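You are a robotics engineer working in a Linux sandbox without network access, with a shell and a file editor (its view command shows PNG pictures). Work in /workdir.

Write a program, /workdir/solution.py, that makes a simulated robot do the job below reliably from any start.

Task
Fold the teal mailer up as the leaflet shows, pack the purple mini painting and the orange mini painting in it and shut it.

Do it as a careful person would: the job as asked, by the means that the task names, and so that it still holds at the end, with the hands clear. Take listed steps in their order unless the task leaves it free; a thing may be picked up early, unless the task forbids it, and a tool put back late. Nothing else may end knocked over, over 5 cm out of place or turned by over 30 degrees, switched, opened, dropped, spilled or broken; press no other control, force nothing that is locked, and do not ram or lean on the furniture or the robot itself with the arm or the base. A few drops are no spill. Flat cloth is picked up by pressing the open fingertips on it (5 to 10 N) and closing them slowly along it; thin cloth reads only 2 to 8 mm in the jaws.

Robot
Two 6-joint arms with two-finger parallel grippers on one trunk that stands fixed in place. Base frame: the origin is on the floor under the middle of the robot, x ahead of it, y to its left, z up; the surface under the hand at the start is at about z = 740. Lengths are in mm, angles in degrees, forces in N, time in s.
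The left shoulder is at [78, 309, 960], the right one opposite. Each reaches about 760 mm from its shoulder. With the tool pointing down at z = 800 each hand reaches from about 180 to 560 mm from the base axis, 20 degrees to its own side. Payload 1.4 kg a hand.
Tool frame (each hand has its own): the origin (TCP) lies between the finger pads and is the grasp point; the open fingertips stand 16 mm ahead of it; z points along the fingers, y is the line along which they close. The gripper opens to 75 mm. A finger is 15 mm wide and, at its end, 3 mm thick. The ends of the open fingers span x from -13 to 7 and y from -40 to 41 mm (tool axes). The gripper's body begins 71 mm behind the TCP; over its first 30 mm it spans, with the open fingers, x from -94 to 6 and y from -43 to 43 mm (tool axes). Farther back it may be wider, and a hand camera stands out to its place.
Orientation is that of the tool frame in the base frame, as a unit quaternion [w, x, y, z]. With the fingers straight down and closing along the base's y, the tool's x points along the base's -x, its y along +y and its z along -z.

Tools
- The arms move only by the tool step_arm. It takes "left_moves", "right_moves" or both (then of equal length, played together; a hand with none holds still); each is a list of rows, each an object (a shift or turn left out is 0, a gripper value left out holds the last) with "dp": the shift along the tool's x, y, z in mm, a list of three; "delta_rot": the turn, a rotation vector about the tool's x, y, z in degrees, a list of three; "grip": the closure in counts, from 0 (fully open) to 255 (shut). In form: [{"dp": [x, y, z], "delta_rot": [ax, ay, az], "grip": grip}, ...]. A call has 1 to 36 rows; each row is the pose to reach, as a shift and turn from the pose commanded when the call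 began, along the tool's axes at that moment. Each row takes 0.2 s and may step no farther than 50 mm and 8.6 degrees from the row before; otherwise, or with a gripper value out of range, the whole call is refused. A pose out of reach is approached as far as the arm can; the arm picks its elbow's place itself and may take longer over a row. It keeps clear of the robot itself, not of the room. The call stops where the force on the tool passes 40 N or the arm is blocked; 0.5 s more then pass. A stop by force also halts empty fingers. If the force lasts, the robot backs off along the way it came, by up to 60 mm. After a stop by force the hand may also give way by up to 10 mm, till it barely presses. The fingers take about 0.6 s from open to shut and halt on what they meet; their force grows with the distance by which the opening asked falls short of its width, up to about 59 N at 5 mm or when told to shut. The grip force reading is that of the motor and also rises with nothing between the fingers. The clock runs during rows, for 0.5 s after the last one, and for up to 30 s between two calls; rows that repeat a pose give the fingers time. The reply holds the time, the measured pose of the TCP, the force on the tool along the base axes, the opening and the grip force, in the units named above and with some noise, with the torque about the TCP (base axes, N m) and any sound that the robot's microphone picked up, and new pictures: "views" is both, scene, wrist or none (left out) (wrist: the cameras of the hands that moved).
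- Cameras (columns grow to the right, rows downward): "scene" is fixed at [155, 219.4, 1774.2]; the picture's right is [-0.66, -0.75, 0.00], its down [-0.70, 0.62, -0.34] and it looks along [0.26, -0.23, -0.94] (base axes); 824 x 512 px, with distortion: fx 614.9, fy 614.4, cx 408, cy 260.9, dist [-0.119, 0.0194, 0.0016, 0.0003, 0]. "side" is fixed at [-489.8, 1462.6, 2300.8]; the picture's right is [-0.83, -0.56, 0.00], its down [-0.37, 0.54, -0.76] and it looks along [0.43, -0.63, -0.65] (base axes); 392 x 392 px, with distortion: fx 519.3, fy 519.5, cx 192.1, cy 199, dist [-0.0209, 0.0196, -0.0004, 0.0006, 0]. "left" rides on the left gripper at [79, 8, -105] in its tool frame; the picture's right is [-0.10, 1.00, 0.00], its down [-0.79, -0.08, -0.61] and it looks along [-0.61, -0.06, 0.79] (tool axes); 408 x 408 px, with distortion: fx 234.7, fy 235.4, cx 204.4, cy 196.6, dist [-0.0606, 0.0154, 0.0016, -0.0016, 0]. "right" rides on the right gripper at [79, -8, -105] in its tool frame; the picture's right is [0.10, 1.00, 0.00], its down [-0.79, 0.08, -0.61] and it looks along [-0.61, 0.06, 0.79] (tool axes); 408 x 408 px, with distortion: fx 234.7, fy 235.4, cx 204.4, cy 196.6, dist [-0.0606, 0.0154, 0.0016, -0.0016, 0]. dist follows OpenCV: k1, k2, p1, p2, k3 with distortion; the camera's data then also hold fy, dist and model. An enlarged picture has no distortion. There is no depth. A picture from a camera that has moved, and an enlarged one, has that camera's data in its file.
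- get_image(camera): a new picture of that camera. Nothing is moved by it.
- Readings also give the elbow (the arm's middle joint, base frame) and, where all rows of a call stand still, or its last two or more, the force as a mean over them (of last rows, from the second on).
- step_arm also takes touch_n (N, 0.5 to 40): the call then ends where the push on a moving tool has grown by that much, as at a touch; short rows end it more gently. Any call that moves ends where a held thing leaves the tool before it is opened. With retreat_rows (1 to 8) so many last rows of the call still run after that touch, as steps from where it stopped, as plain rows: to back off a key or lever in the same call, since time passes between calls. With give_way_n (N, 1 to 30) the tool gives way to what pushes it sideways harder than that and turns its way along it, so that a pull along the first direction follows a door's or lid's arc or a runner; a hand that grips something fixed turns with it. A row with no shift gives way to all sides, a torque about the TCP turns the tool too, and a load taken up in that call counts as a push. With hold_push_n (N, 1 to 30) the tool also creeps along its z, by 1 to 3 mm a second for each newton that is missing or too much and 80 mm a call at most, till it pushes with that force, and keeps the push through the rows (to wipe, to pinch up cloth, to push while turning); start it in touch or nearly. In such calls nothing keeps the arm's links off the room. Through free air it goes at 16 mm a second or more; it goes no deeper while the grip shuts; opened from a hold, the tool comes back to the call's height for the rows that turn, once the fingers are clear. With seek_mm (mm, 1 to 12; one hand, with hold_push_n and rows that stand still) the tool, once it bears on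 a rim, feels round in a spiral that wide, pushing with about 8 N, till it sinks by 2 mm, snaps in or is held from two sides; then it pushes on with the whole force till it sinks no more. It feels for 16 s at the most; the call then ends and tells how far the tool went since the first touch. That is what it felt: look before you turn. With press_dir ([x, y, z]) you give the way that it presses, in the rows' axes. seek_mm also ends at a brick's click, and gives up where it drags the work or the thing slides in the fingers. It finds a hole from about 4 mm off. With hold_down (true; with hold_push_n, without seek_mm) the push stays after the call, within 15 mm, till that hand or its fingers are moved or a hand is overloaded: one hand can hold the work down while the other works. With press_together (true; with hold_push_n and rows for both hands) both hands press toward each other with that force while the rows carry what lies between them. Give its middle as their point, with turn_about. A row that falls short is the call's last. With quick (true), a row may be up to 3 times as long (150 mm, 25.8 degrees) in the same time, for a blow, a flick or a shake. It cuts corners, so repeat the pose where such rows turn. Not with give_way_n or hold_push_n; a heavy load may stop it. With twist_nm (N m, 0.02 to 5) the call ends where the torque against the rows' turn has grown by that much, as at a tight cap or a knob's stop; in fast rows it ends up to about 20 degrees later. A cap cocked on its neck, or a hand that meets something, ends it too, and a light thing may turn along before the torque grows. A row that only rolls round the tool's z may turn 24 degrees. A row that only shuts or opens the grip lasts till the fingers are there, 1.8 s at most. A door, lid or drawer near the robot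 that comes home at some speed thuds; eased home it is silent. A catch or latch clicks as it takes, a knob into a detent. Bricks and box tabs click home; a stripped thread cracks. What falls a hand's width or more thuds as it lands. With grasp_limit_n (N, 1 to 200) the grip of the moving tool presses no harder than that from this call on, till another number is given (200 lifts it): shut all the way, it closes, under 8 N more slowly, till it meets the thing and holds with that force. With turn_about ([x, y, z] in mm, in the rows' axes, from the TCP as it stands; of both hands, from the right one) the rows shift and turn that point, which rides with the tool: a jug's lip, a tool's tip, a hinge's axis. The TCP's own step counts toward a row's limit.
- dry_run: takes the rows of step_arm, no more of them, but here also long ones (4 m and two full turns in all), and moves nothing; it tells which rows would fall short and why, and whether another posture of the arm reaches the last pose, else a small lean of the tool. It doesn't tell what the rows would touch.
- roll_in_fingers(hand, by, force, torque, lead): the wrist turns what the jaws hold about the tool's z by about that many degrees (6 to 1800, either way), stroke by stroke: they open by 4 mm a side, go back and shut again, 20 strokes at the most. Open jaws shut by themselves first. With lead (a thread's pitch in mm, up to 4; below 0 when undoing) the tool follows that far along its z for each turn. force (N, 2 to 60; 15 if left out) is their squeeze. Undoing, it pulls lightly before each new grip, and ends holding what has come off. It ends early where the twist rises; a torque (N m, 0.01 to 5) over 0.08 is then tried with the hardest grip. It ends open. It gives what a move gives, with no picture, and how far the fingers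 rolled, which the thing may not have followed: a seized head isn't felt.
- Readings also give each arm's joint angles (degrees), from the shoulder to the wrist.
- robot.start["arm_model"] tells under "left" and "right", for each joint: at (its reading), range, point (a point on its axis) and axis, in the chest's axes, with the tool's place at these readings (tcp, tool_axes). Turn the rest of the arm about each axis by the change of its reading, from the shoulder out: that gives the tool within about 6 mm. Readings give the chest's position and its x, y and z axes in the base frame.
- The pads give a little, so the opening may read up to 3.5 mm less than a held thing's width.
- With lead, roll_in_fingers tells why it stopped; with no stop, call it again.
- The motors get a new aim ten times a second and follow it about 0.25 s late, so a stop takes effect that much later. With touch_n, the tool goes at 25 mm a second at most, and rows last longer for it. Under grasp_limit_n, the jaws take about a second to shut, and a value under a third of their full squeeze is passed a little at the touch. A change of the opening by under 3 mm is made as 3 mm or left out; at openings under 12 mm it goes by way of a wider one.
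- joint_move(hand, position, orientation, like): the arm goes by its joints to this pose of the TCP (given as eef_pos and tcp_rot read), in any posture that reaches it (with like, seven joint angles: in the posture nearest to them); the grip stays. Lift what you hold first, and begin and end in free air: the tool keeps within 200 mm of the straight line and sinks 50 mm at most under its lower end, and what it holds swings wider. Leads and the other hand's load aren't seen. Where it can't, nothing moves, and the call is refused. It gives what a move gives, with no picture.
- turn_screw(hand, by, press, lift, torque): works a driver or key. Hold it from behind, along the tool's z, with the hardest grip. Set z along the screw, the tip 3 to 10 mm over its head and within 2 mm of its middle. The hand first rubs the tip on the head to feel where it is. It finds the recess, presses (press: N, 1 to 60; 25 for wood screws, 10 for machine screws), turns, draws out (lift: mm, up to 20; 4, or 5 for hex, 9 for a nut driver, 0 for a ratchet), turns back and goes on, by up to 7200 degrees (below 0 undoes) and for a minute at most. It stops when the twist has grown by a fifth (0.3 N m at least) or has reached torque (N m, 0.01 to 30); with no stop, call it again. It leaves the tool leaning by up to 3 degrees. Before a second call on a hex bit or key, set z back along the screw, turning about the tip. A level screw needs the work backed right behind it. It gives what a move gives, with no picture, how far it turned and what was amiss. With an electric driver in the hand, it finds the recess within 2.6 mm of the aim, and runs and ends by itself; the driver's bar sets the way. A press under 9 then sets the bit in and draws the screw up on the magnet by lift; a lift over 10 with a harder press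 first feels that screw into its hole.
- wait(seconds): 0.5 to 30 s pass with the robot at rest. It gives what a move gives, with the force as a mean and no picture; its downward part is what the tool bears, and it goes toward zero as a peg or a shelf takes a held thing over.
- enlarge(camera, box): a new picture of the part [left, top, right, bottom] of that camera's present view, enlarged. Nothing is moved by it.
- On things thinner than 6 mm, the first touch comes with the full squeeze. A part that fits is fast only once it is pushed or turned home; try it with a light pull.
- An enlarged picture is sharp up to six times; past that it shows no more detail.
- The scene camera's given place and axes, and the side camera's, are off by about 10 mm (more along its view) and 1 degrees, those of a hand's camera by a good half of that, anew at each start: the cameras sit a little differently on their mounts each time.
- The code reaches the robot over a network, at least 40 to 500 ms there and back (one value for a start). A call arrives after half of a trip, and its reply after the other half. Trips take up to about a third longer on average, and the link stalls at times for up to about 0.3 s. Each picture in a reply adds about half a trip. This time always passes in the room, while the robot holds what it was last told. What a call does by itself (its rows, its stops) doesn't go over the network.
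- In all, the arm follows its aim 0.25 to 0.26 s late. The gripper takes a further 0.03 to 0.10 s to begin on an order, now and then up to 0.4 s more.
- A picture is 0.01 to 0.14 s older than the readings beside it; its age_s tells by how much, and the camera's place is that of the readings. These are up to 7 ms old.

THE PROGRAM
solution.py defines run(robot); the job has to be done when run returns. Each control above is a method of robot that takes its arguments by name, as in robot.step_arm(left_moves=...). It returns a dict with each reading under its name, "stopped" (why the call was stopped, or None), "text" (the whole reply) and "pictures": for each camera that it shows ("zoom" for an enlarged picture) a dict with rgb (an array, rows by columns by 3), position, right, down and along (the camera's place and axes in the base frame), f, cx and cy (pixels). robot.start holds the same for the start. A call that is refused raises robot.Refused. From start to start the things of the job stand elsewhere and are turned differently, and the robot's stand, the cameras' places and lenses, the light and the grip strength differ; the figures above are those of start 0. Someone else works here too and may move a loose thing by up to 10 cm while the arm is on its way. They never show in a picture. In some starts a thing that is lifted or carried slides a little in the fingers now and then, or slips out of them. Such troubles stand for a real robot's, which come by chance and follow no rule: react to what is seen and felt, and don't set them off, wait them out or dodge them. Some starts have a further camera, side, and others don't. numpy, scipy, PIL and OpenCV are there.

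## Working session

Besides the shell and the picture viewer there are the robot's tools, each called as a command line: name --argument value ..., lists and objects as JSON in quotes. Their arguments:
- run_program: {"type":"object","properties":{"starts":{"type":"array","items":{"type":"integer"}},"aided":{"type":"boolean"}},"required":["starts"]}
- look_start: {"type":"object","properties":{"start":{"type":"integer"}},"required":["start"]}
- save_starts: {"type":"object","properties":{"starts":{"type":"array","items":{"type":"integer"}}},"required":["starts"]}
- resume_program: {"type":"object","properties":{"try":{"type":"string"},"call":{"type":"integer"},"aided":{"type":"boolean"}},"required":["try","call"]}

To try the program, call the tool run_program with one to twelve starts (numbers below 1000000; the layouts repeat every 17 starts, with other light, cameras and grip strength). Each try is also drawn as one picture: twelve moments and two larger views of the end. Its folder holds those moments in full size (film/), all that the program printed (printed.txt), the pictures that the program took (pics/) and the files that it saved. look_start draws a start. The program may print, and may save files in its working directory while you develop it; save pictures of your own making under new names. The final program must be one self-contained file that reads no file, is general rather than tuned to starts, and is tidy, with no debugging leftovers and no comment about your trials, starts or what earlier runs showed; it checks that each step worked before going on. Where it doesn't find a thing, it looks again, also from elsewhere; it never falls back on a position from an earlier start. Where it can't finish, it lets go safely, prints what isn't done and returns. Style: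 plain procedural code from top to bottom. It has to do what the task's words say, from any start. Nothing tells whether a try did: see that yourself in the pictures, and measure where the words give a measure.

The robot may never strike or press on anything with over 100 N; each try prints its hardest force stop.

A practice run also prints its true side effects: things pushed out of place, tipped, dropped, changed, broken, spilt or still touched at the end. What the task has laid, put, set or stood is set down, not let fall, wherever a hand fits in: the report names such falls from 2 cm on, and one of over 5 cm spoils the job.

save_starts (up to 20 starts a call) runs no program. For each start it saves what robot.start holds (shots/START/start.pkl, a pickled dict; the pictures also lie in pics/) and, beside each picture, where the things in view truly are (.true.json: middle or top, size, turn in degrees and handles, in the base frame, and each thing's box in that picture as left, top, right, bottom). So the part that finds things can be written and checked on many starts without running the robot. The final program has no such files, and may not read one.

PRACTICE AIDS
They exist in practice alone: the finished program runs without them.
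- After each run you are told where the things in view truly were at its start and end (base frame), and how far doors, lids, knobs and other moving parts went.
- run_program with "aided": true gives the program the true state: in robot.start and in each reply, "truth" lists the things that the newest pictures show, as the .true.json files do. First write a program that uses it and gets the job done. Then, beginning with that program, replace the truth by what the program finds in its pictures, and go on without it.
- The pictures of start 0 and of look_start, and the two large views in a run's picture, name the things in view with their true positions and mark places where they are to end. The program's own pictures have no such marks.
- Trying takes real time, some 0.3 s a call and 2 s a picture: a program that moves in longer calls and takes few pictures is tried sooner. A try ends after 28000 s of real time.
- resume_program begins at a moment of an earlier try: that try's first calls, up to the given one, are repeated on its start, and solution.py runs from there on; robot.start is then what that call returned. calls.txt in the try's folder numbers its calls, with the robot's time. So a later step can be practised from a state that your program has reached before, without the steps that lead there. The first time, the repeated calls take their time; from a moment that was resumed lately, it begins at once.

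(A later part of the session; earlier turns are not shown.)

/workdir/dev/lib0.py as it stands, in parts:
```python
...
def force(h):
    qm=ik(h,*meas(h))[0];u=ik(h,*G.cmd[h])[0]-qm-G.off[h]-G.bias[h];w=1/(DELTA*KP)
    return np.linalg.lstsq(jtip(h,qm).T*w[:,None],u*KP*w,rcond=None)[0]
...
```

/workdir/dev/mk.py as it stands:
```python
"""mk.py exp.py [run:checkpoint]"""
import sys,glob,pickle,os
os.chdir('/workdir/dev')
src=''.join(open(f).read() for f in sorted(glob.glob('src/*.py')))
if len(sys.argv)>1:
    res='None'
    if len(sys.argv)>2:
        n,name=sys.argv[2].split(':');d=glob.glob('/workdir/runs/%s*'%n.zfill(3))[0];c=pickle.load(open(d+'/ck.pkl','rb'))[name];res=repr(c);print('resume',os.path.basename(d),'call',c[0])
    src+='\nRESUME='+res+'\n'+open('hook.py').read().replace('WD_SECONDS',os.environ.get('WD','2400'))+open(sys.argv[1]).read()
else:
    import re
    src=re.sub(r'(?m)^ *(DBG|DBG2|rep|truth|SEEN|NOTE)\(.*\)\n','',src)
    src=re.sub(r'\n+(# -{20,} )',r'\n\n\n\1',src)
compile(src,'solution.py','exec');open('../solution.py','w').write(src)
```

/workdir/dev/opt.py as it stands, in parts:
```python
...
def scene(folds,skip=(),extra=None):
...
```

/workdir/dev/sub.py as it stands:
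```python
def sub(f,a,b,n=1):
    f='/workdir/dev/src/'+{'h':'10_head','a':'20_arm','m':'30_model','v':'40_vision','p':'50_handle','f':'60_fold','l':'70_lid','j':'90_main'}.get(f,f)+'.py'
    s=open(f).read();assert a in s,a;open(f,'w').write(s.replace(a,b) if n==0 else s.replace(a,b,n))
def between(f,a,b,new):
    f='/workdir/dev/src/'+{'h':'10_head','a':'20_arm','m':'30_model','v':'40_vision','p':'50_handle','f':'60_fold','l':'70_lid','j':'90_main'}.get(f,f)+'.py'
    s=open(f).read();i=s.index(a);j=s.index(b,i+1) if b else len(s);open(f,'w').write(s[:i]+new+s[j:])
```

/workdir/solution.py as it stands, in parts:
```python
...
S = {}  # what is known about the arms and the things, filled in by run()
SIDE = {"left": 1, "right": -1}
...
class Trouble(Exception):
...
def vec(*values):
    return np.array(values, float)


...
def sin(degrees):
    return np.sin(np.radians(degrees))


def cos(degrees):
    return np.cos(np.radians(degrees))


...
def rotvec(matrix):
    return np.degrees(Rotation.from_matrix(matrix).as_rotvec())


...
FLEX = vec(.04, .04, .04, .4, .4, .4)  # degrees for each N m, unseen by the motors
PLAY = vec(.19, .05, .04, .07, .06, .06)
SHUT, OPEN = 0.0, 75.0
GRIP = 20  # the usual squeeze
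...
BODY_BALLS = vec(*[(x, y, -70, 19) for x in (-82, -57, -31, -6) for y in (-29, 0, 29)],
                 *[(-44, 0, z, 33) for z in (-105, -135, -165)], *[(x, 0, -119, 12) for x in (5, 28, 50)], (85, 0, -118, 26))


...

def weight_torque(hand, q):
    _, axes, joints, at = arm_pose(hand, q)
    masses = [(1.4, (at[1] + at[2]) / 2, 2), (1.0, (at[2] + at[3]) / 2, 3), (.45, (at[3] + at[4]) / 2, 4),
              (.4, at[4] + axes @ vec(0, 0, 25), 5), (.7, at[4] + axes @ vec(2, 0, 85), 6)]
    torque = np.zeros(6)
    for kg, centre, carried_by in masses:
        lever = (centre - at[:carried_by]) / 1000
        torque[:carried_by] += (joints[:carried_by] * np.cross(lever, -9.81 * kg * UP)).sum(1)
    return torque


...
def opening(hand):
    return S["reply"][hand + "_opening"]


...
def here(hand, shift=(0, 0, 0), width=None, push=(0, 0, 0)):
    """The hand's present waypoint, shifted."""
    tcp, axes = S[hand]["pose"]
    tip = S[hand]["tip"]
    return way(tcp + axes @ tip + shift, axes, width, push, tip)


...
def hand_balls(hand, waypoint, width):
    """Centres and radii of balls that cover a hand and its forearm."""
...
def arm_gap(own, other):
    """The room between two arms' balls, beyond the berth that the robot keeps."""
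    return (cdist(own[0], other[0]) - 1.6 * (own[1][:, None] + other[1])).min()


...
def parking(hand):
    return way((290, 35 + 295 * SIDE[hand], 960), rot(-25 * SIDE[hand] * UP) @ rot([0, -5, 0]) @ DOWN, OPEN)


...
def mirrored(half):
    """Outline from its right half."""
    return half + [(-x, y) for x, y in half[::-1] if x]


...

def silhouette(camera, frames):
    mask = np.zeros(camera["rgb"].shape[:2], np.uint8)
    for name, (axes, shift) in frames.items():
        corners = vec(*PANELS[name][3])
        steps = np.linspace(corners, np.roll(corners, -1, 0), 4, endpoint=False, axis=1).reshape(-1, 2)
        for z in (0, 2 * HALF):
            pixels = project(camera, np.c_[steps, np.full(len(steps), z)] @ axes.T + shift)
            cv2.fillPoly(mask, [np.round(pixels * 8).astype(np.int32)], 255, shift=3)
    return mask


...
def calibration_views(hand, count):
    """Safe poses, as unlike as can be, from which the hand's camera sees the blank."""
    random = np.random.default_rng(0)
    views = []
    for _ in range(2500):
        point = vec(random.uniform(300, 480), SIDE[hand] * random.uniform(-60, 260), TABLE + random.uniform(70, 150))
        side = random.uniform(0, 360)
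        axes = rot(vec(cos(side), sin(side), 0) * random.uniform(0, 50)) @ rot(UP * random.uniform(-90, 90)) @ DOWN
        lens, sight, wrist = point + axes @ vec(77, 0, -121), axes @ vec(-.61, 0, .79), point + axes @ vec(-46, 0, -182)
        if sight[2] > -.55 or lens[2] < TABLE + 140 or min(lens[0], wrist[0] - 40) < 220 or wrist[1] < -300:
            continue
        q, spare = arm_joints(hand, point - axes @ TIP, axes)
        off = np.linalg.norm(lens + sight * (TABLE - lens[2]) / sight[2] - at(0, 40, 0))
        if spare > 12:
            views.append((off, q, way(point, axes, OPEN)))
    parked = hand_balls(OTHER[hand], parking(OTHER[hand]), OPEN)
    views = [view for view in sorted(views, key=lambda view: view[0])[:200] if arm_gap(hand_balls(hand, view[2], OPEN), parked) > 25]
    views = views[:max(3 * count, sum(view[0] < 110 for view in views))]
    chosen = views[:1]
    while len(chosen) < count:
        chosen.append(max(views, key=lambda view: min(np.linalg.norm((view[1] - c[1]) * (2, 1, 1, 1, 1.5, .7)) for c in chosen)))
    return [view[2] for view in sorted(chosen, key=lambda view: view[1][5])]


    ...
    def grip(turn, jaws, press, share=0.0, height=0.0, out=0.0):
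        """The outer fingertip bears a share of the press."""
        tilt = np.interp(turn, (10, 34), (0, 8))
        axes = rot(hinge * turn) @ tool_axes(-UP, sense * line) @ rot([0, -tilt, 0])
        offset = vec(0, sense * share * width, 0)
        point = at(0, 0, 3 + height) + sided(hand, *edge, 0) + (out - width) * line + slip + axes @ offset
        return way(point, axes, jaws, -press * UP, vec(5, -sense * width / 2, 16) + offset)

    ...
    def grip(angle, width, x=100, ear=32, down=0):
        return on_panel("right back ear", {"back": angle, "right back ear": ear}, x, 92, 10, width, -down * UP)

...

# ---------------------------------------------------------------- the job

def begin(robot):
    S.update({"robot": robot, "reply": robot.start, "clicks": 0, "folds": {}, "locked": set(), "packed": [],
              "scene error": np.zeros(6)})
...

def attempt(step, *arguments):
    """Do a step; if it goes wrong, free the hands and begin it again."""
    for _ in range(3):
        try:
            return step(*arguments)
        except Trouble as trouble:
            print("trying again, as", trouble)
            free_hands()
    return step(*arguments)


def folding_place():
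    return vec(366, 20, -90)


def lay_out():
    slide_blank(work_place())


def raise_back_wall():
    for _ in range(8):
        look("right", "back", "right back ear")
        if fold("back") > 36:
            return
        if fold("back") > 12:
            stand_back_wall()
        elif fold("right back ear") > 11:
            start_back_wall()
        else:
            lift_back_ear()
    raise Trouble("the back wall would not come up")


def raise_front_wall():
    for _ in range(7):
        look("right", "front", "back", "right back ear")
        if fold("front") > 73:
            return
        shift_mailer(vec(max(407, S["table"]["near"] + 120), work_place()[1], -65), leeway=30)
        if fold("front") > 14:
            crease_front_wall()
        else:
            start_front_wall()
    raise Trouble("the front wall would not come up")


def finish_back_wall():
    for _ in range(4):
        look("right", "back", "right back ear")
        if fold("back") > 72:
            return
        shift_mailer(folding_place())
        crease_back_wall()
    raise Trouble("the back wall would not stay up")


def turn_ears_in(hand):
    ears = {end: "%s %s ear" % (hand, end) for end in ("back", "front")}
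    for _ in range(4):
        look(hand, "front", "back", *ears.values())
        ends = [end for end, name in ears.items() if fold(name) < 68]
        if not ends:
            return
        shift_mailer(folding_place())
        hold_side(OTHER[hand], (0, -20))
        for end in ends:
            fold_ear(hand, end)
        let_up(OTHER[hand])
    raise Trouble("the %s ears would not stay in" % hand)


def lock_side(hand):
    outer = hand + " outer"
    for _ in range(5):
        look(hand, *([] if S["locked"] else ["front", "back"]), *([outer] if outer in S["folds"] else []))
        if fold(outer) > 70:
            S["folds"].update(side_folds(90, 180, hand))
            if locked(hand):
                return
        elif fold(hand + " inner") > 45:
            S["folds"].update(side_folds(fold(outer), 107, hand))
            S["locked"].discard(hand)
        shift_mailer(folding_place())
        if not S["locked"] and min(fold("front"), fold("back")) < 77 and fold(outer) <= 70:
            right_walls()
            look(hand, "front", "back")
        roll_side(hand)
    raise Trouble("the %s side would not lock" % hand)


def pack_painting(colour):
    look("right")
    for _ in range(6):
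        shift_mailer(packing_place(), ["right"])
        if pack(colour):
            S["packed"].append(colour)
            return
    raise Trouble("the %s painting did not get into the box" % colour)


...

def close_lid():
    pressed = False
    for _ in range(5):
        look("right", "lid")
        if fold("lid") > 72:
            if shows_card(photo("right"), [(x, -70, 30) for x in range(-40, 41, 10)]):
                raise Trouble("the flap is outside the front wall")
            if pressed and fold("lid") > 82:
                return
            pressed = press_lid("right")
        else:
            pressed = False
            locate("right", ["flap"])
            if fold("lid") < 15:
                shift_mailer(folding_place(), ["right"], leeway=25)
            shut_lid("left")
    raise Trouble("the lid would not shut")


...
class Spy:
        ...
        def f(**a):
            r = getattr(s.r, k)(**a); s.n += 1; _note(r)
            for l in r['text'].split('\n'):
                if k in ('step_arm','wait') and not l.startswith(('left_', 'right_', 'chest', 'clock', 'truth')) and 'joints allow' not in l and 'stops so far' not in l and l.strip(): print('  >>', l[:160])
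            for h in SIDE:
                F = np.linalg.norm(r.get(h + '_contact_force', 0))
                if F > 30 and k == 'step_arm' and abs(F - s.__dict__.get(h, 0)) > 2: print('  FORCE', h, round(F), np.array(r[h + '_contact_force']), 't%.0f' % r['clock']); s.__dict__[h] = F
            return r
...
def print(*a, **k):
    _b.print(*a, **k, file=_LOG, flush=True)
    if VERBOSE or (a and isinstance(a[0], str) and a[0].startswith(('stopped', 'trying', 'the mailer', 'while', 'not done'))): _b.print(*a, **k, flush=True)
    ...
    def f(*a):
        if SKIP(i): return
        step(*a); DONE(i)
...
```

```bash
cd /workdir/dev; python3 mk.py; awk 'length>128{print NR": "$0}' ../solution.py; python3 - <<'EOF'
import ast
t=ast.parse(open('/workdir/solution.py').read())
print([f.name for f in t.body if isinstance(f,ast.FunctionDef) and not ast.get_docstring(f) and f.end_lineno-f.lineno>4])
EOF
grep -n "#" ../solution.py | grep -v "# ---" | cut -c1-150
```

```text
383:     links = np.vstack([np.linspace(joints[4], joints[3], 3), np.linspace(joints[3], joints[2], 8), joints[4] + 64 * spindles[4]])
451:     away = [hand for hand in hands if np.linalg.norm(here(hand)["point"] - parking(hand)["point"]) > 5 or opening(hand) < OPEN - 3]
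768:     views = [view for view in sorted(views, key=lambda view: view[0])[:200] if arm_gap(hand_balls(hand, view[2], OPEN), parked) > 25]
772:         chosen.append(max(views, key=lambda view: min(np.linalg.norm((view[1] - c[1]) * (2, 1, 1, 1, 1.5, .7)) for c in chosen)))
1101:     """For several leans of a shut hand, waypoints that come down before a corner of the blank and follow it as far as they can."""
1107:             toward = (vec(60, 420 * SIDE[hand], 0) - point) * (1, 1, 0) if bearing is None else vec(cos(bearing), SIDE[hand] * sin(bearing), 0)
1304:     bearing, lean, roll = (np.interp(angle, (25, 50, 98), values) for values in ((-10, -10, 0), (66, 72, 72), (-90, -105, -145)))
1477:     """The upper fingertip lifts a side and turns it over; the lower one then backs the outer wall, at a distance from the middle."""
1513:     """A hand that can follow the standing front wall to all the places, one of hands if possible, and its grip beside the notch."""
1626:     """Tip the box by its lid so that a finger gets under a side, and lift that till its inner wall has passed the lid's wing."""
1829:         S["scene error"] = np.r_[rotvec(scene["axes"].T @ fitted["axes"]), (fitted["position"] - scene["position"]) @ scene["axes"]]
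['weight_torque', 'silhouette', 'ear_pusher', 'wing_pusher', 'begin', 'raise_back_wall', 'raise_front_wall', 'finish_back_wall', 'turn_ears_in', 'lock_side', 'pack_painting', 'close_lid', 'run']
17:S = {}  # what is known about the arms and the things, filled in by run()
80:TIP = vec(2, 0, 16)  # end of the shut fingers, in the tool frame
81:STIFFNESS = np.radians([80, 80, 80, 10, 10, 10])  # N m for each degree of lag
82:FRICTION = vec(.25, .85, .58, .52, .57, .38)  # lag at which a joint starts to move
83:FLEX = vec(.04, .04, .04, .4, .4, .4)  # degrees for each N m, unseen by the motors
86:GRIP = 20  # the usual squeeze
528:HALF = 1.5  # half the card's thickness
1078:# Pairs of inside corners of the blank's outline that two fingertips can steer it by.
1176:#
1177:# Every move below is written for the right hand on the mailer's right side;
1178:# for the left hand it is mirrored.
1672:OVER_WALLS = 100  # height of the fingertips that carry a painting into the box
1726:        # Off the middle it would be in a wing's way.
```

```bash
cd /workdir/dev; rm -f ../solution.py; python3 - <<'EOF'
from sub import *
sub('a','''    links = np.vstack([np.linspace(joints[4], joints[3], 3), np.linspace(joints[3], joints[2], 8), joints[4] + 64 * spindles[4]])
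''','''    links = np.vstack([np.linspace(joints[4], joints[3], 3), np.linspace(joints[3], joints[2], 8),
                       joints[4] + 64 * spindles[4]])
''')
sub('a','''    away = [hand for hand in hands if np.linalg.norm(here(hand)["point"] - parking(hand)["point"]) > 5 or opening(hand) < OPEN - 3]
''','''    away = [hand for hand in hands
            if np.linalg.norm(here(hand)["point"] - parking(hand)["point"]) > 5 or opening(hand) < OPEN - 3]
''')
sub('a','''def weight_torque(hand, q):
''','''def weight_torque(hand, q):
    """The torque that the arm's own weight puts on each joint."""
''')
sub('a','PLAY = vec(.19, .05, .04, .07, .06, .06)\n','PLAY = vec(.19, .05, .04, .07, .06, .06)  # backlash, unseen by the motors\n')
sub('a','GRIP = 20  # the usual squeeze\nMOST_ROWS = 33\n','GRIP = 20  # the usual squeeze\nMOST_ROWS = 33  # in one call\n# Balls (x, y, z, radius in the tool frame) that cover one finger and the gripper\'s body.\n')
sub('a','''for z in (-105, -135, -165)], *[(x, 0, -119, 12) for x in (5, 28, 50)], (85, 0, -118, 26))''','''for z in (-105, -135, -165)],
                 *[(x, 0, -119, 12) for x in (5, 28, 50)], (85, 0, -118, 26))''')
sub('v','''    views = [view for view in sorted(views, key=lambda view: view[0])[:200] if arm_gap(hand_balls(hand, view[2], OPEN), parked) > 25]
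''','''    views.sort(key=lambda view: view[0])
    views = [view for view in views[:200] if arm_gap(hand_balls(hand, view[2], OPEN), parked) > 25]
''')
sub('v','''    chosen = views[:1]
''','''    chosen, weights = views[:1], (2, 1, 1, 1, 1.5, .7)
''')
sub('v','(view[1] - c[1]) * (2, 1, 1, 1, 1.5, .7)','(view[1] - c[1]) * weights')
sub('v','''def silhouette(camera, frames):
''','''def silhouette(camera, frames):
    """Mask of the pixels that the panels cover."""
''')
sub('p','''    """For several leans of a shut hand, waypoints that come down before a corner of the blank and follow it as far as they can."""''',
'''    """For several leans of a shut hand, waypoints that come down before a corner and follow it as far as they can."""''')
sub('p','''            toward = (vec(60, 420 * SIDE[hand], 0) - point) * (1, 1, 0) if bearing is None else vec(cos(bearing), SIDE[hand] * sin(bearing), 0)
''','''            if bearing is None:
                toward = (vec(60, 420 * SIDE[hand], 0) - point) * (1, 1, 0)
            else:
                toward = vec(cos(bearing), SIDE[hand] * sin(bearing), 0)
''')
sub('f','''    bearing, lean, roll = (np.interp(angle, (25, 50, 98), values) for values in ((-10, -10, 0), (66, 72, 72), (-90, -105, -145)))
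''','''    bearing, lean, roll = (np.interp(angle, (25, 50, 98), values) for values in (
        (-10, -10, 0), (66, 72, 72), (-90, -105, -145)))
''')
sub('f','''"""The upper fingertip lifts a side and turns it over; the lower one then backs the outer wall, at a distance from the middle."""''',
'''"""The upper fingertip lifts a side and turns it over; the lower one then backs the outer wall, at X = backing."""''')
sub('f','''"""A hand that can follow the standing front wall to all the places, one of hands if possible, and its grip beside the notch."""''',
'''"""A hand (one of hands, if possible) that can follow the standing front wall to all the places, and its grip."""''')
sub('f','''"""Tip the box by its lid so that a finger gets under a side, and lift that till its inner wall has passed the lid's wing."""''',
'''"""Tip the box by its lid to get a finger under a side, and lift that till its inner wall has passed the wing."""''')
sub('f','''# for the left hand it is mirrored.
''','''# for the left hand it is mirrored. A pusher gives the waypoint at which a
# fingertip holds a panel at an angle with a force.
''')
sub('j','''        S["scene error"] = np.r_[rotvec(scene["axes"].T @ fitted["axes"]), (fitted["position"] - scene["position"]) @ scene["axes"]]
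''','''        shift = (fitted["position"] - scene["position"]) @ scene["axes"]
        S["scene error"] = np.r_[rotvec(scene["axes"].T @ fitted["axes"]), shift]
''')
sub('j','''# ---------------------------------------------------------------- the job
''','''# ---------------------------------------------------------------- the job
#
# Each step looks, does what is still missing and looks again, till it sees its work done.
''')
for f,d in (('raise_back_wall()','Get the back wall off the table: first its ear, then the wall by the ear, then by a finger under it.'),
 ('raise_front_wall()','Pinch the front wall up and crease it.'),('finish_back_wall()','Crease the back wall till it stays upright.'),
 ('turn_ears_in(hand)','Crease both ears of one side while the other hand holds the mailer down.'),
 ('lock_side(hand)','Roll one side over its ears till its tabs have clicked and it is seen to stand.'),
 ('pack_painting(colour)','Turn the box to the right arm and lay a painting in it.'),
 ('close_lid()','Swing the lid down, press it home, and see that it stays there with its flap inside.')):
    sub('j','def %s:\n'%f,'def %s:\n    """%s"""\n'%(f,d))
sub('j','''def folding_place():
    return vec(366, 20, -90)


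''','')
sub('j','''def attempt(''','''def folding_place():
    """Where both arms reach their sides of the box."""
    return vec(366, 20, -90)


def attempt(''')
EOF
python3 mk.py; python3 /tmp/undef.py; cp -r src src_bak_1700; cp ../solution.py final_a.py; sed -n '1675,1745p' ../solution.py; md5sum ../solution.py
```

```text
undefined set()
unused ['run'] dups []
long 0
    finally:
        if S["clicks"] > clicks:
            S["locked"].add(hand)
            S["folds"].update(side_folds(90, 180, hand), front=88, back=90)
    let_go(holder, 85)


# ---------------------------------------------------------------- packing

OVER_WALLS = 100  # height of the fingertips that carry a painting into the box


def packing_place():
    """Where the box stands with its lid alongside the right arm, clear of the wrist."""
    x = np.clip(S["table"]["near"] + 112, 375, 410)
    return vec(x, 20, np.degrees(np.arctan2(320, x - 60)) - 174)


def over_box(x, y, z, width=SHUT, press=0.0):
    return way(at(x, y, z), tool_axes(-UP, along(0, -1, 0)), width, -press * UP)


def round_the_lid():
    """Waypoints from where the right hand is, behind the lid and round its wing, to over the box."""
    path = [over_box(*point) for point in ((270, 110, 50), (250, 20, 90), (230, -8, OVER_WALLS), (14, -2, OVER_WALLS))]
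    return route("right", here("right"), path[0])[1] + path[1:]


def packed_place(name, colour):
    """Where a camera sees a painting lie on those in the box (x, y, turn in the mailer's frame), or None."""
    seen = see_painting(photo(name), colour, 2 * HALF + len(S["packed"]) * PAINTING[2])
    if not seen:
        return None
    x, y, _ = rot([0, 0, -S["place"][2]]) @ (vec(*seen[0][:2], TABLE) - at(0, 0, 0))
    turn = wrap(2 * (seen[0][2] - S["place"][2])) / 2
    corners = (CORNERS @ rot([0, 0, turn]).T)[:, :2] + (x, y)
    return (x, y, turn) if seen[1] < 8 and (abs(corners) < (88, 62)).all() else None


def pack(colour):
    """Lay a painting in the box, on any that is there; True if it is then seen to lie within the walls."""
    rest = 2 * HALF + len(S["packed"]) * PAINTING[2] + 5

    def set_down(x):
        move({"right": [over_box(x, -2, rest + 3), over_box(x, -2, rest, press=2)]}, step=7)
        open_up("right", 59)
        move({"right": [here("right", (88 - rest) * UP)]}, step=10)

    park("right")
    if not packed_place("scene", colour):
        if not take_painting(colour, level=True):
            set_aside(colour)
            look("right")
            return False
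        move({"right": [here("right", 20 * UP)]})
    move({"right": round_the_lid()}, step=24)
    if holds_painting():
        settle("right")
        set_down(14)
    else:
        move({"right": [over_box(14, -2, 88, 59)]}, dwell=3, grasp_limit_n=200)
    place = packed_place("right", colour)
    if place and abs(place[0]) > 10 and abs(place[1]) < 9 and abs(place[2]) < 5:
        # Off the middle it would be in a wing's way.
        grasp = over_box(14 + max(place[0], 0), place[1], rest, 62)
        move({"right": [raised(grasp, 25)]}, step=10)
        settle("right")
        move({"right": [grasp]}, step=7)
        move({"right": [dict(grasp, width=SHUT)]}, dwell=4, grasp_limit_n=GRIP)
        move({"right": [here("right", 3 * UP)]})
        set_down(14 + max(-place[0], 0))
050b834321fd8a96c04df1f5640be160  ../solution.py
```

run_program --starts '[100,101,102,103,109,110,112,114,115,116]'

```text
start 100: the program ran to its end; ended at 1536 s after 848 calls; force stops 0; side effects: none; picture: runs/104_start100/film.png
truly, at the start (base frame, mm): teal mailer middle [416.0, 43.0, 741.0], turned -92.0 degrees; purple mini painting middle [426.0, -284.0, 749.0], turned -79.0 degrees; teal mailer inside top [420.0, 43.0, 743.0], turned -92.0 degrees; orange mini painting middle [589.0, -198.0, 749.0], turned 7.0 degrees; teal mailer front wall middle [328.0, 47.0, 741.0], turned to 0.0 degrees (shut 90.0, open 0.0); teal mailer right inner wall middle [408.0, -146.0, 741.0], turned to 0.0 degrees (shut 90.0, open 0.0); teal mailer left front ear middle [334.0, 157.0, 741.0], turned to -0.0 degrees (shut 90.0, open 0.0); teal mailer right wall top middle [409.0, -112.0, 741.0], turned to 0.0 degrees (shut 90.0, open 0.0); teal mailer right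 front ear middle [325.0, -63.0, 741.0], turned to -0.0 degrees (shut 90.0, open 0.0); teal mailer right outer wall middle [411.0, -77.0, 741.0], turned to -0.0 degrees (shut 90.0, open 0.0); teal mailer left outer wall middle [421.0, 163.0, 741.0], turned to -0.0 degrees (shut 90.0, open 0.0); teal mailer left wall top middle [422.0, 198.0, 741.0], turned to 0.0 degrees (shut 90.0, open 0.0); teal mailer right back ear middle [498.0, -70.0, 741.0], turned to 0.0 degrees (shut 90.0, open 0.0); teal mailer left inner wall middle [424.0, 232.0, 741.0], turned to 0.0 degrees (shut 90.0, open 0.0); teal mailer back wall middle [504.0, 39.0, 741.0], turned to -0.0 degrees (shut 90.0, open 0.0); teal mailer left back ear middle [507.0, 149.0, 741.0], turned to 0.0 degrees (shut 90.0, open 0.0)
truly, at the end (base frame, mm): teal mailer middle [378.0, 19.0, 741.0], turned -92.0 degrees; purple mini painting middle [374.0, 18.0, 752.0], turned 87.0 degrees; teal mailer inside top [382.0, 18.0, 743.0], turned -92.0 degrees; orange mini painting middle [370.0, 22.0, 770.0], turned 88.0 degrees; teal mailer right wall top middle [376.0, -67.0, 805.0], turned to 85.9 degrees (shut 90.0, open 0.0); teal mailer right front ear middle [344.0, -65.0, 772.0], turned to 89.5 degrees (shut 90.0, open 0.0); teal mailer right outer wall middle [376.0, -70.0, 773.0], turned to 89.6 degrees (shut 90.0, open 0.0); teal mailer right inner wall middle [376.0, -63.0, 774.0], turned to 93.4 degrees (shut 90.0, open 0.0); teal mailer right lid wing middle [377.0, -54.0, 779.0], turned to 99.8 degrees (shut 90.0, open 0.0); teal mailer right back ear middle [407.0, -68.0, 771.0], turned to 89.5 degrees (shut 90.0, open 0.0); teal mailer left wall top middle [381.0, 104.0, 804.0], turned to 93.5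 degrees (shut 90.0, open 0.0); teal mailer left front ear middle [350.0, 105.0, 772.0], turned to 89.5 degrees (shut 90.0, open 0.0); teal mailer left outer wall middle [381.0, 107.0, 773.0], turned to 89.6 degrees (shut 90.0, open 0.0); teal mailer left lid wing middle [382.0, 96.0, 779.0], turned to 89.0 degrees (shut 90.0, open 0.0); teal mailer left inner wall middle [381.0, 100.0, 773.0], turned to 85.8 degrees (shut 90.0, open 0.0); teal mailer left back ear middle [412.0, 103.0, 771.0], turned to 89.5 degrees (shut 90.0, open 0.0)
truly, parts that move: teal mailer front wall turns from 90 (shut) to 0 (open) degrees: 0 at the start, 0 to 141.3 on the way, 89.4 at the end; teal mailer right inner wall turns from 90 (shut) to 0 (open) degrees: 0 at the start, 0 to 107.3 on the way, 93.4 at the end; teal mailer left front ear turns from 90 (shut) to 0 (open) degrees: -0 at the start, -13.3 to 162.2 on the way, 89.5 at the end; teal mailer right wall top turns from 90 (shut) to 0 (open) degrees: 0 at the start, 0 to 98.1 on the way, 85.9 at the end; teal mailer right front ear turns from 90 (shut) to 0 (open) degrees: -0 at the start, -13.3 to 156.2 on the way, 89.5 at the end; teal mailer right outer wall turns from 90 (shut) to 0 (open) degrees: -0 at the start, -6.6 to 91.5 on the way, 89.6 at the end; teal mailer left outer wall turns from 90 (shut) to 0 (open) degrees: -0 at the start, -0.1 to 90.5 on the way, 89.6 at the end; teal mailer left wall top turns from 90 (shut) to 0 (open) degrees: 0 at the start, 0 to 99.4 on the way, 93.5 at the end
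the mailer is folded, packed and shut

start 101: the program ran to its end; ended at 1601 s after 831 calls; force stops 0; side effects: none; picture: runs/104_start101/film.png
truly, at the start (base frame, mm): teal mailer middle [494.0, 83.0, 741.0], turned 12.0 degrees; purple mini painting middle [361.0, -220.0, 749.0], turned 56.0 degrees; teal mailer inside top [493.0, 87.0, 743.0], turned 12.0 degrees; orange mini painting middle [617.0, -93.0, 749.0], turned 36.0 degrees; teal mailer left back ear middle [368.0, 144.0, 741.0], turned to 0.0 degrees (shut 90.0, open 0.0); teal mailer left inner wall middle [309.0, 43.0, 741.0], turned to 0.0 degrees (shut 90.0, open 0.0); teal mailer left wall top middle [343.0, 50.0, 741.0], turned to 0.0 degrees (shut 90.0, open 0.0); teal mailer left outer wall middle [377.0, 58.0, 741.0], turned to -0.0 degrees (shut 90.0, open 0.0); teal mailer left lid wing middle [359.0, 233.0, 741.0], turned to 0.0 degrees (shut 90.0, open 0.0); teal mailer left front ear middle [405.0, -25.0, 741.0], turned to -0.0 degrees (shut 90.0, open 0.0); teal mailer back wall middle [476.0, 169.0, 741.0], turned to -0.0 degrees (shut 90.0, open 0.0); teal mailer lid middle [457.0, 253.0, 741.0], turned to -0.0 degrees (shut 90.0, open 0.0); teal mailer front wall middle [513.0, -3.0, 741.0], turned to 0.0 degrees (shut 90.0, open 0.0); teal mailer tuck flap middle [440.0, 334.0, 741.0], turned to -0.0 degrees (shut 90.0, open 0.0); teal mailer right back ear middle [583.0, 191.0, 741.0], turned to 0.0 degrees (shut 90.0, open 0.0); teal mailer right lid wing middle [555.0, 275.0, 741.0], turned to 0.0 degrees (shut 90.0, open 0.0)
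truly, at the end (base frame, mm): teal mailer middle [352.0, 32.0, 741.0], turned -88.0 degrees; purple mini painting middle [351.0, 30.0, 752.0], turned 92.0 degrees; teal mailer inside top [356.0, 33.0, 743.0], turned -88.0 degrees; orange mini painting middle [353.0, 30.0, 770.0], turned 92.0 degrees; teal mailer right wall top middle [355.0, -53.0, 805.0], turned to 89.4 degrees (shut 90.0, open 0.0); teal mailer right front ear middle [323.0, -54.0, 772.0], turned to 89.5 degrees (shut 90.0, open 0.0); teal mailer right outer wall middle [355.0, -56.0, 773.0], turned to 89.6 degrees (shut 90.0, open 0.0); teal mailer left wall top middle [349.0, 118.0, 804.0], turned to 92.8 degrees (shut 90.0, open 0.0); teal mailer right inner wall middle [355.0, -49.0, 774.0], turned to 89.9 degrees (shut 90.0, open 0.0); teal mailer right lid wing middle [356.0, -42.0, 779.0], turned to 97.2 degrees (shut 90.0, open 0.0); teal mailer right back ear middle [386.0, -52.0, 771.0], turned to 89.5 degrees (shut 90.0, open 0.0); teal mailer left front ear middle [317.0, 116.0, 772.0], turned to 89.5 degrees (shut 90.0, open 0.0); teal mailer left outer wall middle [349.0, 121.0, 773.0], turned to 89.6 degrees (shut 90.0, open 0.0); teal mailer left lid wing middle [350.0, 110.0, 779.0], turned to 89.0 degrees (shut 90.0, open 0.0); teal mailer left inner wall middle [349.0, 114.0, 773.0], turned to 86.5 degrees (shut 90.0, open 0.0); teal mailer left back ear middle [380.0, 119.0, 771.0], turned to 89.5 degrees (shut 90.0, open 0.0)
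truly, parts that move: teal mailer left back ear turns from 90 (shut) to 0 (open) degrees: 0 at the start, -4.9 to 157.5 on the way, 89.5 at the end; teal mailer left inner wall turns from 90 (shut) to 0 (open) degrees: 0 at the start, 0 to 103.8 on the way, 86.5 at the end; teal mailer left wall top turns from 90 (shut) to 0 (open) degrees: 0 at the start, -0.1 to 98.8 on the way, 92.8 at the end; teal mailer left outer wall turns from 90 (shut) to 0 (open) degrees: -0 at the start, -0.1 to 90.5 on the way, 89.6 at the end; teal mailer left lid wing turns from 90 (shut) to 0 (open) degrees: 0 at the start, 0 to 153.3 on the way, 89 at the end; teal mailer left front ear turns from 90 (shut) to 0 (open) degrees: -0 at the start, -8.7 to 163.4 on the way, 89.5 at the end; teal mailer back wall turns from 90 (shut) to 0 (open) degrees: -0 at the start, -0.8 to 123.9 on the way, 91.1 at the end; teal mailer lid turns from 90 (shut) to 0 (open) degrees: -0 at the start, -4.7 to 91.4 on the way, 91.3 at the end
the mailer is folded, packed and shut

start 102: the program ran to its end; ended at 1557 s after 749 calls; force stops 0; side effects: none; picture: runs/104_start102/film.png
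truly, at the start (base frame, mm): teal mailer middle [412.0, 61.0, 741.0], turned -79.0 degrees; purple mini painting middle [296.0, -256.0, 749.0], turned 50.0 degrees; teal mailer inside top [416.0, 62.0, 743.0], turned -79.0 degrees; orange mini painting middle [457.0, -276.0, 749.0], turned -26.0 degrees; teal mailer left inner wall middle [376.0, 246.0, 741.0], turned to 0.0 degrees (shut 90.0, open 0.0); teal mailer left wall top middle [382.0, 213.0, 741.0], turned to 0.0 degrees (shut 90.0, open 0.0); teal mailer left outer wall middle [389.0, 179.0, 741.0], turned to -0.0 degrees (shut 90.0, open 0.0); teal mailer left back ear middle [476.0, 185.0, 741.0], turned to 0.0 degrees (shut 90.0, open 0.0); teal mailer left front ear middle [306.0, 152.0, 741.0], turned to -0.0 degrees (shut 90.0, open 0.0); teal mailer left lid wing middle [564.0, 193.0, 741.0], turned to 0.0 degrees (shut 90.0, open 0.0)
truly, at the end (base frame, mm): teal mailer middle [364.0, 21.0, 741.0], turned -92.0 degrees; purple mini painting middle [364.0, 20.0, 752.0], turned 87.0 degrees; teal mailer inside top [368.0, 21.0, 743.0], turned -92.0 degrees; orange mini painting middle [364.0, 20.0, 770.0], turned 87.0 degrees; teal mailer right wall top middle [361.0, -64.0, 805.0], turned to 85.8 degrees (shut 90.0, open 0.0); teal mailer right front ear middle [329.0, -63.0, 772.0], turned to 89.5 degrees (shut 90.0, open 0.0); teal mailer right outer wall middle [361.0, -67.0, 773.0], turned to 89.6 degrees (shut 90.0, open 0.0); teal mailer right inner wall middle [361.0, -60.0, 774.0], turned to 93.5 degrees (shut 90.0, open 0.0); teal mailer right lid wing middle [362.0, -53.0, 779.0], turned to 97.3 degrees (shut 90.0, open 0.0); teal mailer left wall top middle [368.0, 106.0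, 804.0], turned to 91.6 degrees (shut 90.0, open 0.0); teal mailer right back ear middle [392.0, -65.0, 771.0], turned to 89.5 degrees (shut 90.0, open 0.0); teal mailer left front ear middle [336.0, 107.0, 772.0], turned to 89.5 degrees (shut 90.0, open 0.0); teal mailer left outer wall middle [368.0, 110.0, 773.0], turned to 89.6 degrees (shut 90.0, open 0.0); teal mailer left lid wing middle [369.0, 98.0, 779.0], turned to 90.1 degrees (shut 90.0, open 0.0); teal mailer left inner wall middle [368.0, 102.0, 773.0], turned to 87.7 degrees (shut 90.0, open 0.0); teal mailer left back ear middle [399.0, 105.0, 771.0], turned to 89.5 degrees (shut 90.0, open 0.0)
truly, parts that move: teal mailer left inner wall turns from 90 (shut) to 0 (open) degrees: 0 at the start, 0 to 115 on the way, 87.7 at the end; teal mailer left wall top turns from 90 (shut) to 0 (open) degrees: 0 at the start, 0 to 98.9 on the way, 91.6 at the end; teal mailer left outer wall turns from 90 (shut) to 0 (open) degrees: -0 at the start, -0.1 to 90.6 on the way, 89.6 at the end; teal mailer left back ear turns from 90 (shut) to 0 (open) degrees: 0 at the start, -6.1 to 159.2 on the way, 89.5 at the end; teal mailer left front ear turns from 90 (shut) to 0 (open) degrees: -0 at the start, -6.7 to 168 on the way, 89.5 at the end; teal mailer left lid wing turns from 90 (shut) to 0 (open) degrees: 0 at the start, 0 to 154.7 on the way, 90.1 at the end; teal mailer front wall turns from 90 (shut) to 0 (open) degrees: 0 at the start, 0 to 138.2 on the way, 89.3 at the end; teal mailer back wall turns from 90 (shut) to 0 (open) degrees: -0 at the start, -0.7 to 124.6 on the way, 91 at the end
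the mailer is folded, packed and shut

start 103: the program ran to its end; ended at 1587 s after 808 calls; force stops 0; side effects: none; picture: runs/104_start103/film.png
truly, at the start (base frame, mm): teal mailer middle [335.0, 201.0, 741.0], turned -132.0 degrees; purple mini painting middle [255.0, -224.0, 749.0], turned 115.0 degrees; teal mailer inside top [338.0, 198.0, 743.0], turned -132.0 degrees; orange mini painting middle [385.0, -144.0, 749.0], turned 16.0 degrees; teal mailer back wall middle [400.0, 141.0, 741.0], turned to -0.0 degrees (shut 90.0, open 0.0); teal mailer front wall middle [270.0, 260.0, 741.0], turned to 0.0 degrees (shut 90.0, open 0.0); teal mailer left outer wall middle [416.0, 289.0, 741.0], turned to -0.0 degrees (shut 90.0, open 0.0); teal mailer right outer wall middle [254.0, 112.0, 741.0], turned to -0.0 degrees (shut 90.0, open 0.0); teal mailer left back ear middle [473.0, 224.0, 741.0], turned to 0.0 degrees (shut 90.0, open 0.0); teal mailer right back ear middle [325.0, 61.0, 741.0], turned to 0.0 degrees (shut 90.0, open 0.0); teal mailer left front ear middle [345.0, 340.0, 741.0], turned to -0.0 degrees (shut 90.0, open 0.0); teal mailer right front ear middle [197.0, 178.0, 741.0], turned to -0.0 degrees (shut 90.0, open 0.0); teal mailer left wall top middle [439.0, 315.0, 741.0], turned to 0.0 degrees (shut 90.0, open 0.0); teal mailer right wall top middle [230.0, 86.0, 741.0], turned to 0.0 degrees (shut 90.0, open 0.0); teal mailer lid middle [464.0, 83.0, 741.0], turned to -0.0 degrees (shut 90.0, open 0.0); teal mailer left inner wall middle [462.0, 341.0, 741.0], turned to 0.0 degrees (shut 90.0, open 0.0)
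truly, at the end (base frame, mm): teal mailer middle [363.0, 24.0, 741.0], turned -89.0 degrees; purple mini painting middle [362.0, 20.0, 752.0], turned -89.0 degrees; orange mini painting middle [359.0, 24.0, 770.0], turned 91.0 degrees; teal mailer right wall top middle [364.0, -61.0, 805.0], turned to 89.1 degrees (shut 90.0, open 0.0); teal mailer right front ear middle [332.0, -62.0, 772.0], turned to 89.5 degrees (shut 90.0, open 0.0); teal mailer right outer wall middle [364.0, -65.0, 773.0], turned to 89.6 degrees (shut 90.0, open 0.0); teal mailer right inner wall middle [364.0, -57.0, 774.0], turned to 90.2 degrees (shut 90.0, open 0.0); teal mailer right lid wing middle [365.0, -51.0, 779.0], turned to 95.3 degrees (shut 90.0, open 0.0); teal mailer left wall top middle [362.0, 109.0, 804.0], turned to 90.7 degrees (shut 90.0, open 0.0); teal mailer left front ear middle [330.0, 109.0, 772.0], turned to 89.5 degrees (shut 90.0, open 0.0); teal mailer left outer wall middle [362.0, 113.0, 773.0], turned to 89.6 degrees (shut 90.0, open 0.0); teal mailer left inner wall middle [362.0, 105.0, 773.0], turned to 88.6 degrees (shut 90.0, open 0.0); teal mailer left lid wing middle [363.0, 101.0, 779.0], turned to 90.6 degrees (shut 90.0, open 0.0); teal mailer left back ear middle [393.0, 110.0, 771.0], turned to 89.5 degrees (shut 90.0, open 0.0); teal mailer lid middle [363.0, 24.0, 802.0], turned to 91.3 degrees (shut 90.0, open 0.0); teal mailer front wall middle [306.0, 23.0, 773.0], turned to 89.3 degrees (shut 90.0, open 0.0)
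truly, parts that move: teal mailer back wall turns from 90 (shut) to 0 (open) degrees: -0 at the start, -0.6 to 123 on the way, 91.1 at the end; teal mailer front wall turns from 90 (shut) to 0 (open) degrees: 0 at the start, 0 to 138.6 on the way, 89.3 at the end; teal mailer left outer wall turns from 90 (shut) to 0 (open) degrees: -0 at the start, -0.1 to 90.5 on the way, 89.6 at the end; teal mailer right outer wall turns from 90 (shut) to 0 (open) degrees: -0 at the start, -4.7 to 91.7 on the way, 89.6 at the end; teal mailer left back ear turns from 90 (shut) to 0 (open) degrees: 0 at the start, -3.8 to 157 on the way, 89.5 at the end; teal mailer right back ear turns from 90 (shut) to 0 (open) degrees: 0 at the start, -3.3 to 151 on the way, 89.5 at the end; teal mailer left front ear turns from 90 (shut) to 0 (open) degrees: -0 at the start, -7.6 to 162.4 on the way, 89.5 at the end; teal mailer right front ear turns from 90 (shut) to 0 (open) degrees: -0 at the start, -7.6 to 156.3 on the way, 89.5 at the end
the mailer is folded, packed and shut

start 109: the program ran to its end; ended at 1613 s after 827 calls; force stops 0; side effects: none; picture: runs/104_start109/film.png
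truly, at the start (base frame, mm): teal mailer middle [323.0, 199.0, 741.0], turned -108.0 degrees; purple mini painting middle [353.0, -182.0, 749.0], turned -9.0 degrees; teal mailer inside top [327.0, 198.0, 743.0], turned -108.0 degrees; orange mini painting middle [553.0, -90.0, 749.0], turned 62.0 degrees; teal mailer right inner wall middle [265.0, 19.0, 741.0], turned to 0.0 degrees (shut 90.0, open 0.0); teal mailer right wall top middle [276.0, 51.0, 741.0], turned to 0.0 degrees (shut 90.0, open 0.0); teal mailer right outer wall middle [286.0, 85.0, 741.0], turned to -0.0 degrees (shut 90.0, open 0.0); teal mailer right back ear middle [372.0, 68.0, 741.0], turned to 0.0 degrees (shut 90.0, open 0.0); teal mailer right front ear middle [207.0, 120.0, 741.0], turned to -0.0 degrees (shut 90.0, open 0.0); teal mailer front wall middle [239.0, 225.0, 741.0], turned to 0.0 degrees (shut 90.0, open 0.0); teal mailer back wall middle [407.0, 172.0, 741.0], turned to -0.0 degrees (shut 90.0, open 0.0); teal mailer right lid wing middle [459.0, 50.0, 741.0], turned to 0.0 degrees (shut 90.0, open 0.0); teal mailer left outer wall middle [359.0, 313.0, 741.0], turned to -0.0 degrees (shut 90.0, open 0.0); teal mailer left front ear middle [273.0, 330.0, 741.0], turned to -0.0 degrees (shut 90.0, open 0.0); teal mailer left back ear middle [439.0, 277.0, 741.0], turned to 0.0 degrees (shut 90.0, open 0.0); teal mailer lid middle [489.0, 146.0, 741.0], turned to -0.0 degrees (shut 90.0, open 0.0)
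truly, at the end (base frame, mm): teal mailer middle [362.0, 20.0, 741.0], turned -91.0 degrees; purple mini painting middle [366.0, 15.0, 752.0], turned 89.0 degrees; teal mailer inside top [366.0, 20.0, 743.0], turned -91.0 degrees; orange mini painting middle [365.0, 21.0, 770.0], turned 88.0 degrees; teal mailer right wall top middle [360.0, -65.0, 805.0], turned to 86.3 degrees (shut 90.0, open 0.0); teal mailer right front ear middle [328.0, -64.0, 772.0], turned to 89.5 degrees (shut 90.0, open 0.0); teal mailer right outer wall middle [360.0, -68.0, 773.0], turned to 89.6 degrees (shut 90.0, open 0.0); teal mailer right inner wall middle [360.0, -61.0, 774.0], turned to 93.0 degrees (shut 90.0, open 0.0); teal mailer right lid wing middle [361.0, -54.0, 779.0], turned to 97.7 degrees (shut 90.0, open 0.0); teal mailer left wall top middle [364.0, 105.0, 805.0], turned to 88.8 degrees (shut 90.0, open 0.0); teal mailer right back ear middle [391.0, -66.0, 771.0], turned to 89.5 degrees (shut 90.0, open 0.0); teal mailer left front ear middle [332.0, 106.0, 772.0], turned to 89.5 degrees (shut 90.0, open 0.0); teal mailer left outer wall middle [364.0, 109.0, 773.0], turned to 89.6 degrees (shut 90.0, open 0.0); teal mailer left lid wing middle [365.0, 97.0, 779.0], turned to 89.1 degrees (shut 90.0, open 0.0); teal mailer left inner wall middle [364.0, 101.0, 774.0], turned to 90.6 degrees (shut 90.0, open 0.0); teal mailer left back ear middle [395.0, 104.0, 771.0], turned to 89.5 degrees (shut 90.0, open 0.0)
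truly, parts that move: teal mailer right inner wall turns from 90 (shut) to 0 (open) degrees: 0 at the start, 0 to 105.9 on the way, 93 at the end; teal mailer right wall top turns from 90 (shut) to 0 (open) degrees: 0 at the start, 0 to 94.3 on the way, 86.3 at the end; teal mailer right outer wall turns from 90 (shut) to 0 (open) degrees: -0 at the start, -7.2 to 91.5 on the way, 89.6 at the end; teal mailer right back ear turns from 90 (shut) to 0 (open) degrees: 0 at the start, -2.9 to 144.7 on the way, 89.5 at the end; teal mailer right front ear turns from 90 (shut) to 0 (open) degrees: -0 at the start, -6.9 to 150.4 on the way, 89.5 at the end; teal mailer front wall turns from 90 (shut) to 0 (open) degrees: 0 at the start, 0 to 138.2 on the way, 89.3 at the end; teal mailer back wall turns from 90 (shut) to 0 (open) degrees: -0 at the start, -0.9 to 125.1 on the way, 91.1 at the end; teal mailer right lid wing turns from 90 (shut) to 0 (open) degrees: 0 at the start, -12.1 to 168.2 on the way, 97.7 at the end
the mailer is folded, packed and shut

start 110: the program ran to its end; ended at 1590 s after 863 calls; force stops 0; side effects: none; picture: runs/104_start110/film.png
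truly, at the start (base frame, mm): teal mailer middle [337.0, 148.0, 741.0], turned -81.0 degrees; purple mini painting middle [231.0, -116.0, 749.0], turned 81.0 degrees; teal mailer inside top [341.0, 149.0, 743.0], turned -81.0 degrees; orange mini painting middle [424.0, -203.0, 749.0], turned 102.0 degrees; teal mailer left outer wall middle [318.0, 266.0, 741.0], turned to -0.0 degrees (shut 90.0, open 0.0); teal mailer left back ear middle [405.0, 270.0, 741.0], turned to 0.0 degrees (shut 90.0, open 0.0); teal mailer back wall middle [424.0, 162.0, 741.0], turned to -0.0 degrees (shut 90.0, open 0.0); teal mailer left wall top middle [312.0, 301.0, 741.0], turned to 0.0 degrees (shut 90.0, open 0.0); teal mailer left front ear middle [234.0, 243.0, 741.0], turned to -0.0 degrees (shut 90.0, open 0.0); teal mailer front wall middle [250.0, 134.0, 741.0], turned to 0.0 degrees (shut 90.0, open 0.0); teal mailer left inner wall middle [307.0, 335.0, 741.0], turned to 0.0 degrees (shut 90.0, open 0.0); teal mailer right inner wall middle [366.0, -39.0, 741.0], turned to 0.0 degrees (shut 90.0, open 0.0); teal mailer right wall top middle [361.0, -5.0, 741.0], turned to 0.0 degrees (shut 90.0, open 0.0); teal mailer left lid wing middle [494.0, 274.0, 741.0], turned to 0.0 degrees (shut 90.0, open 0.0); teal mailer lid middle [509.0, 175.0, 741.0], turned to -0.0 degrees (shut 90.0, open 0.0); teal mailer right outer wall middle [355.0, 29.0, 741.0], turned to -0.0 degrees (shut 90.0, open 0.0)
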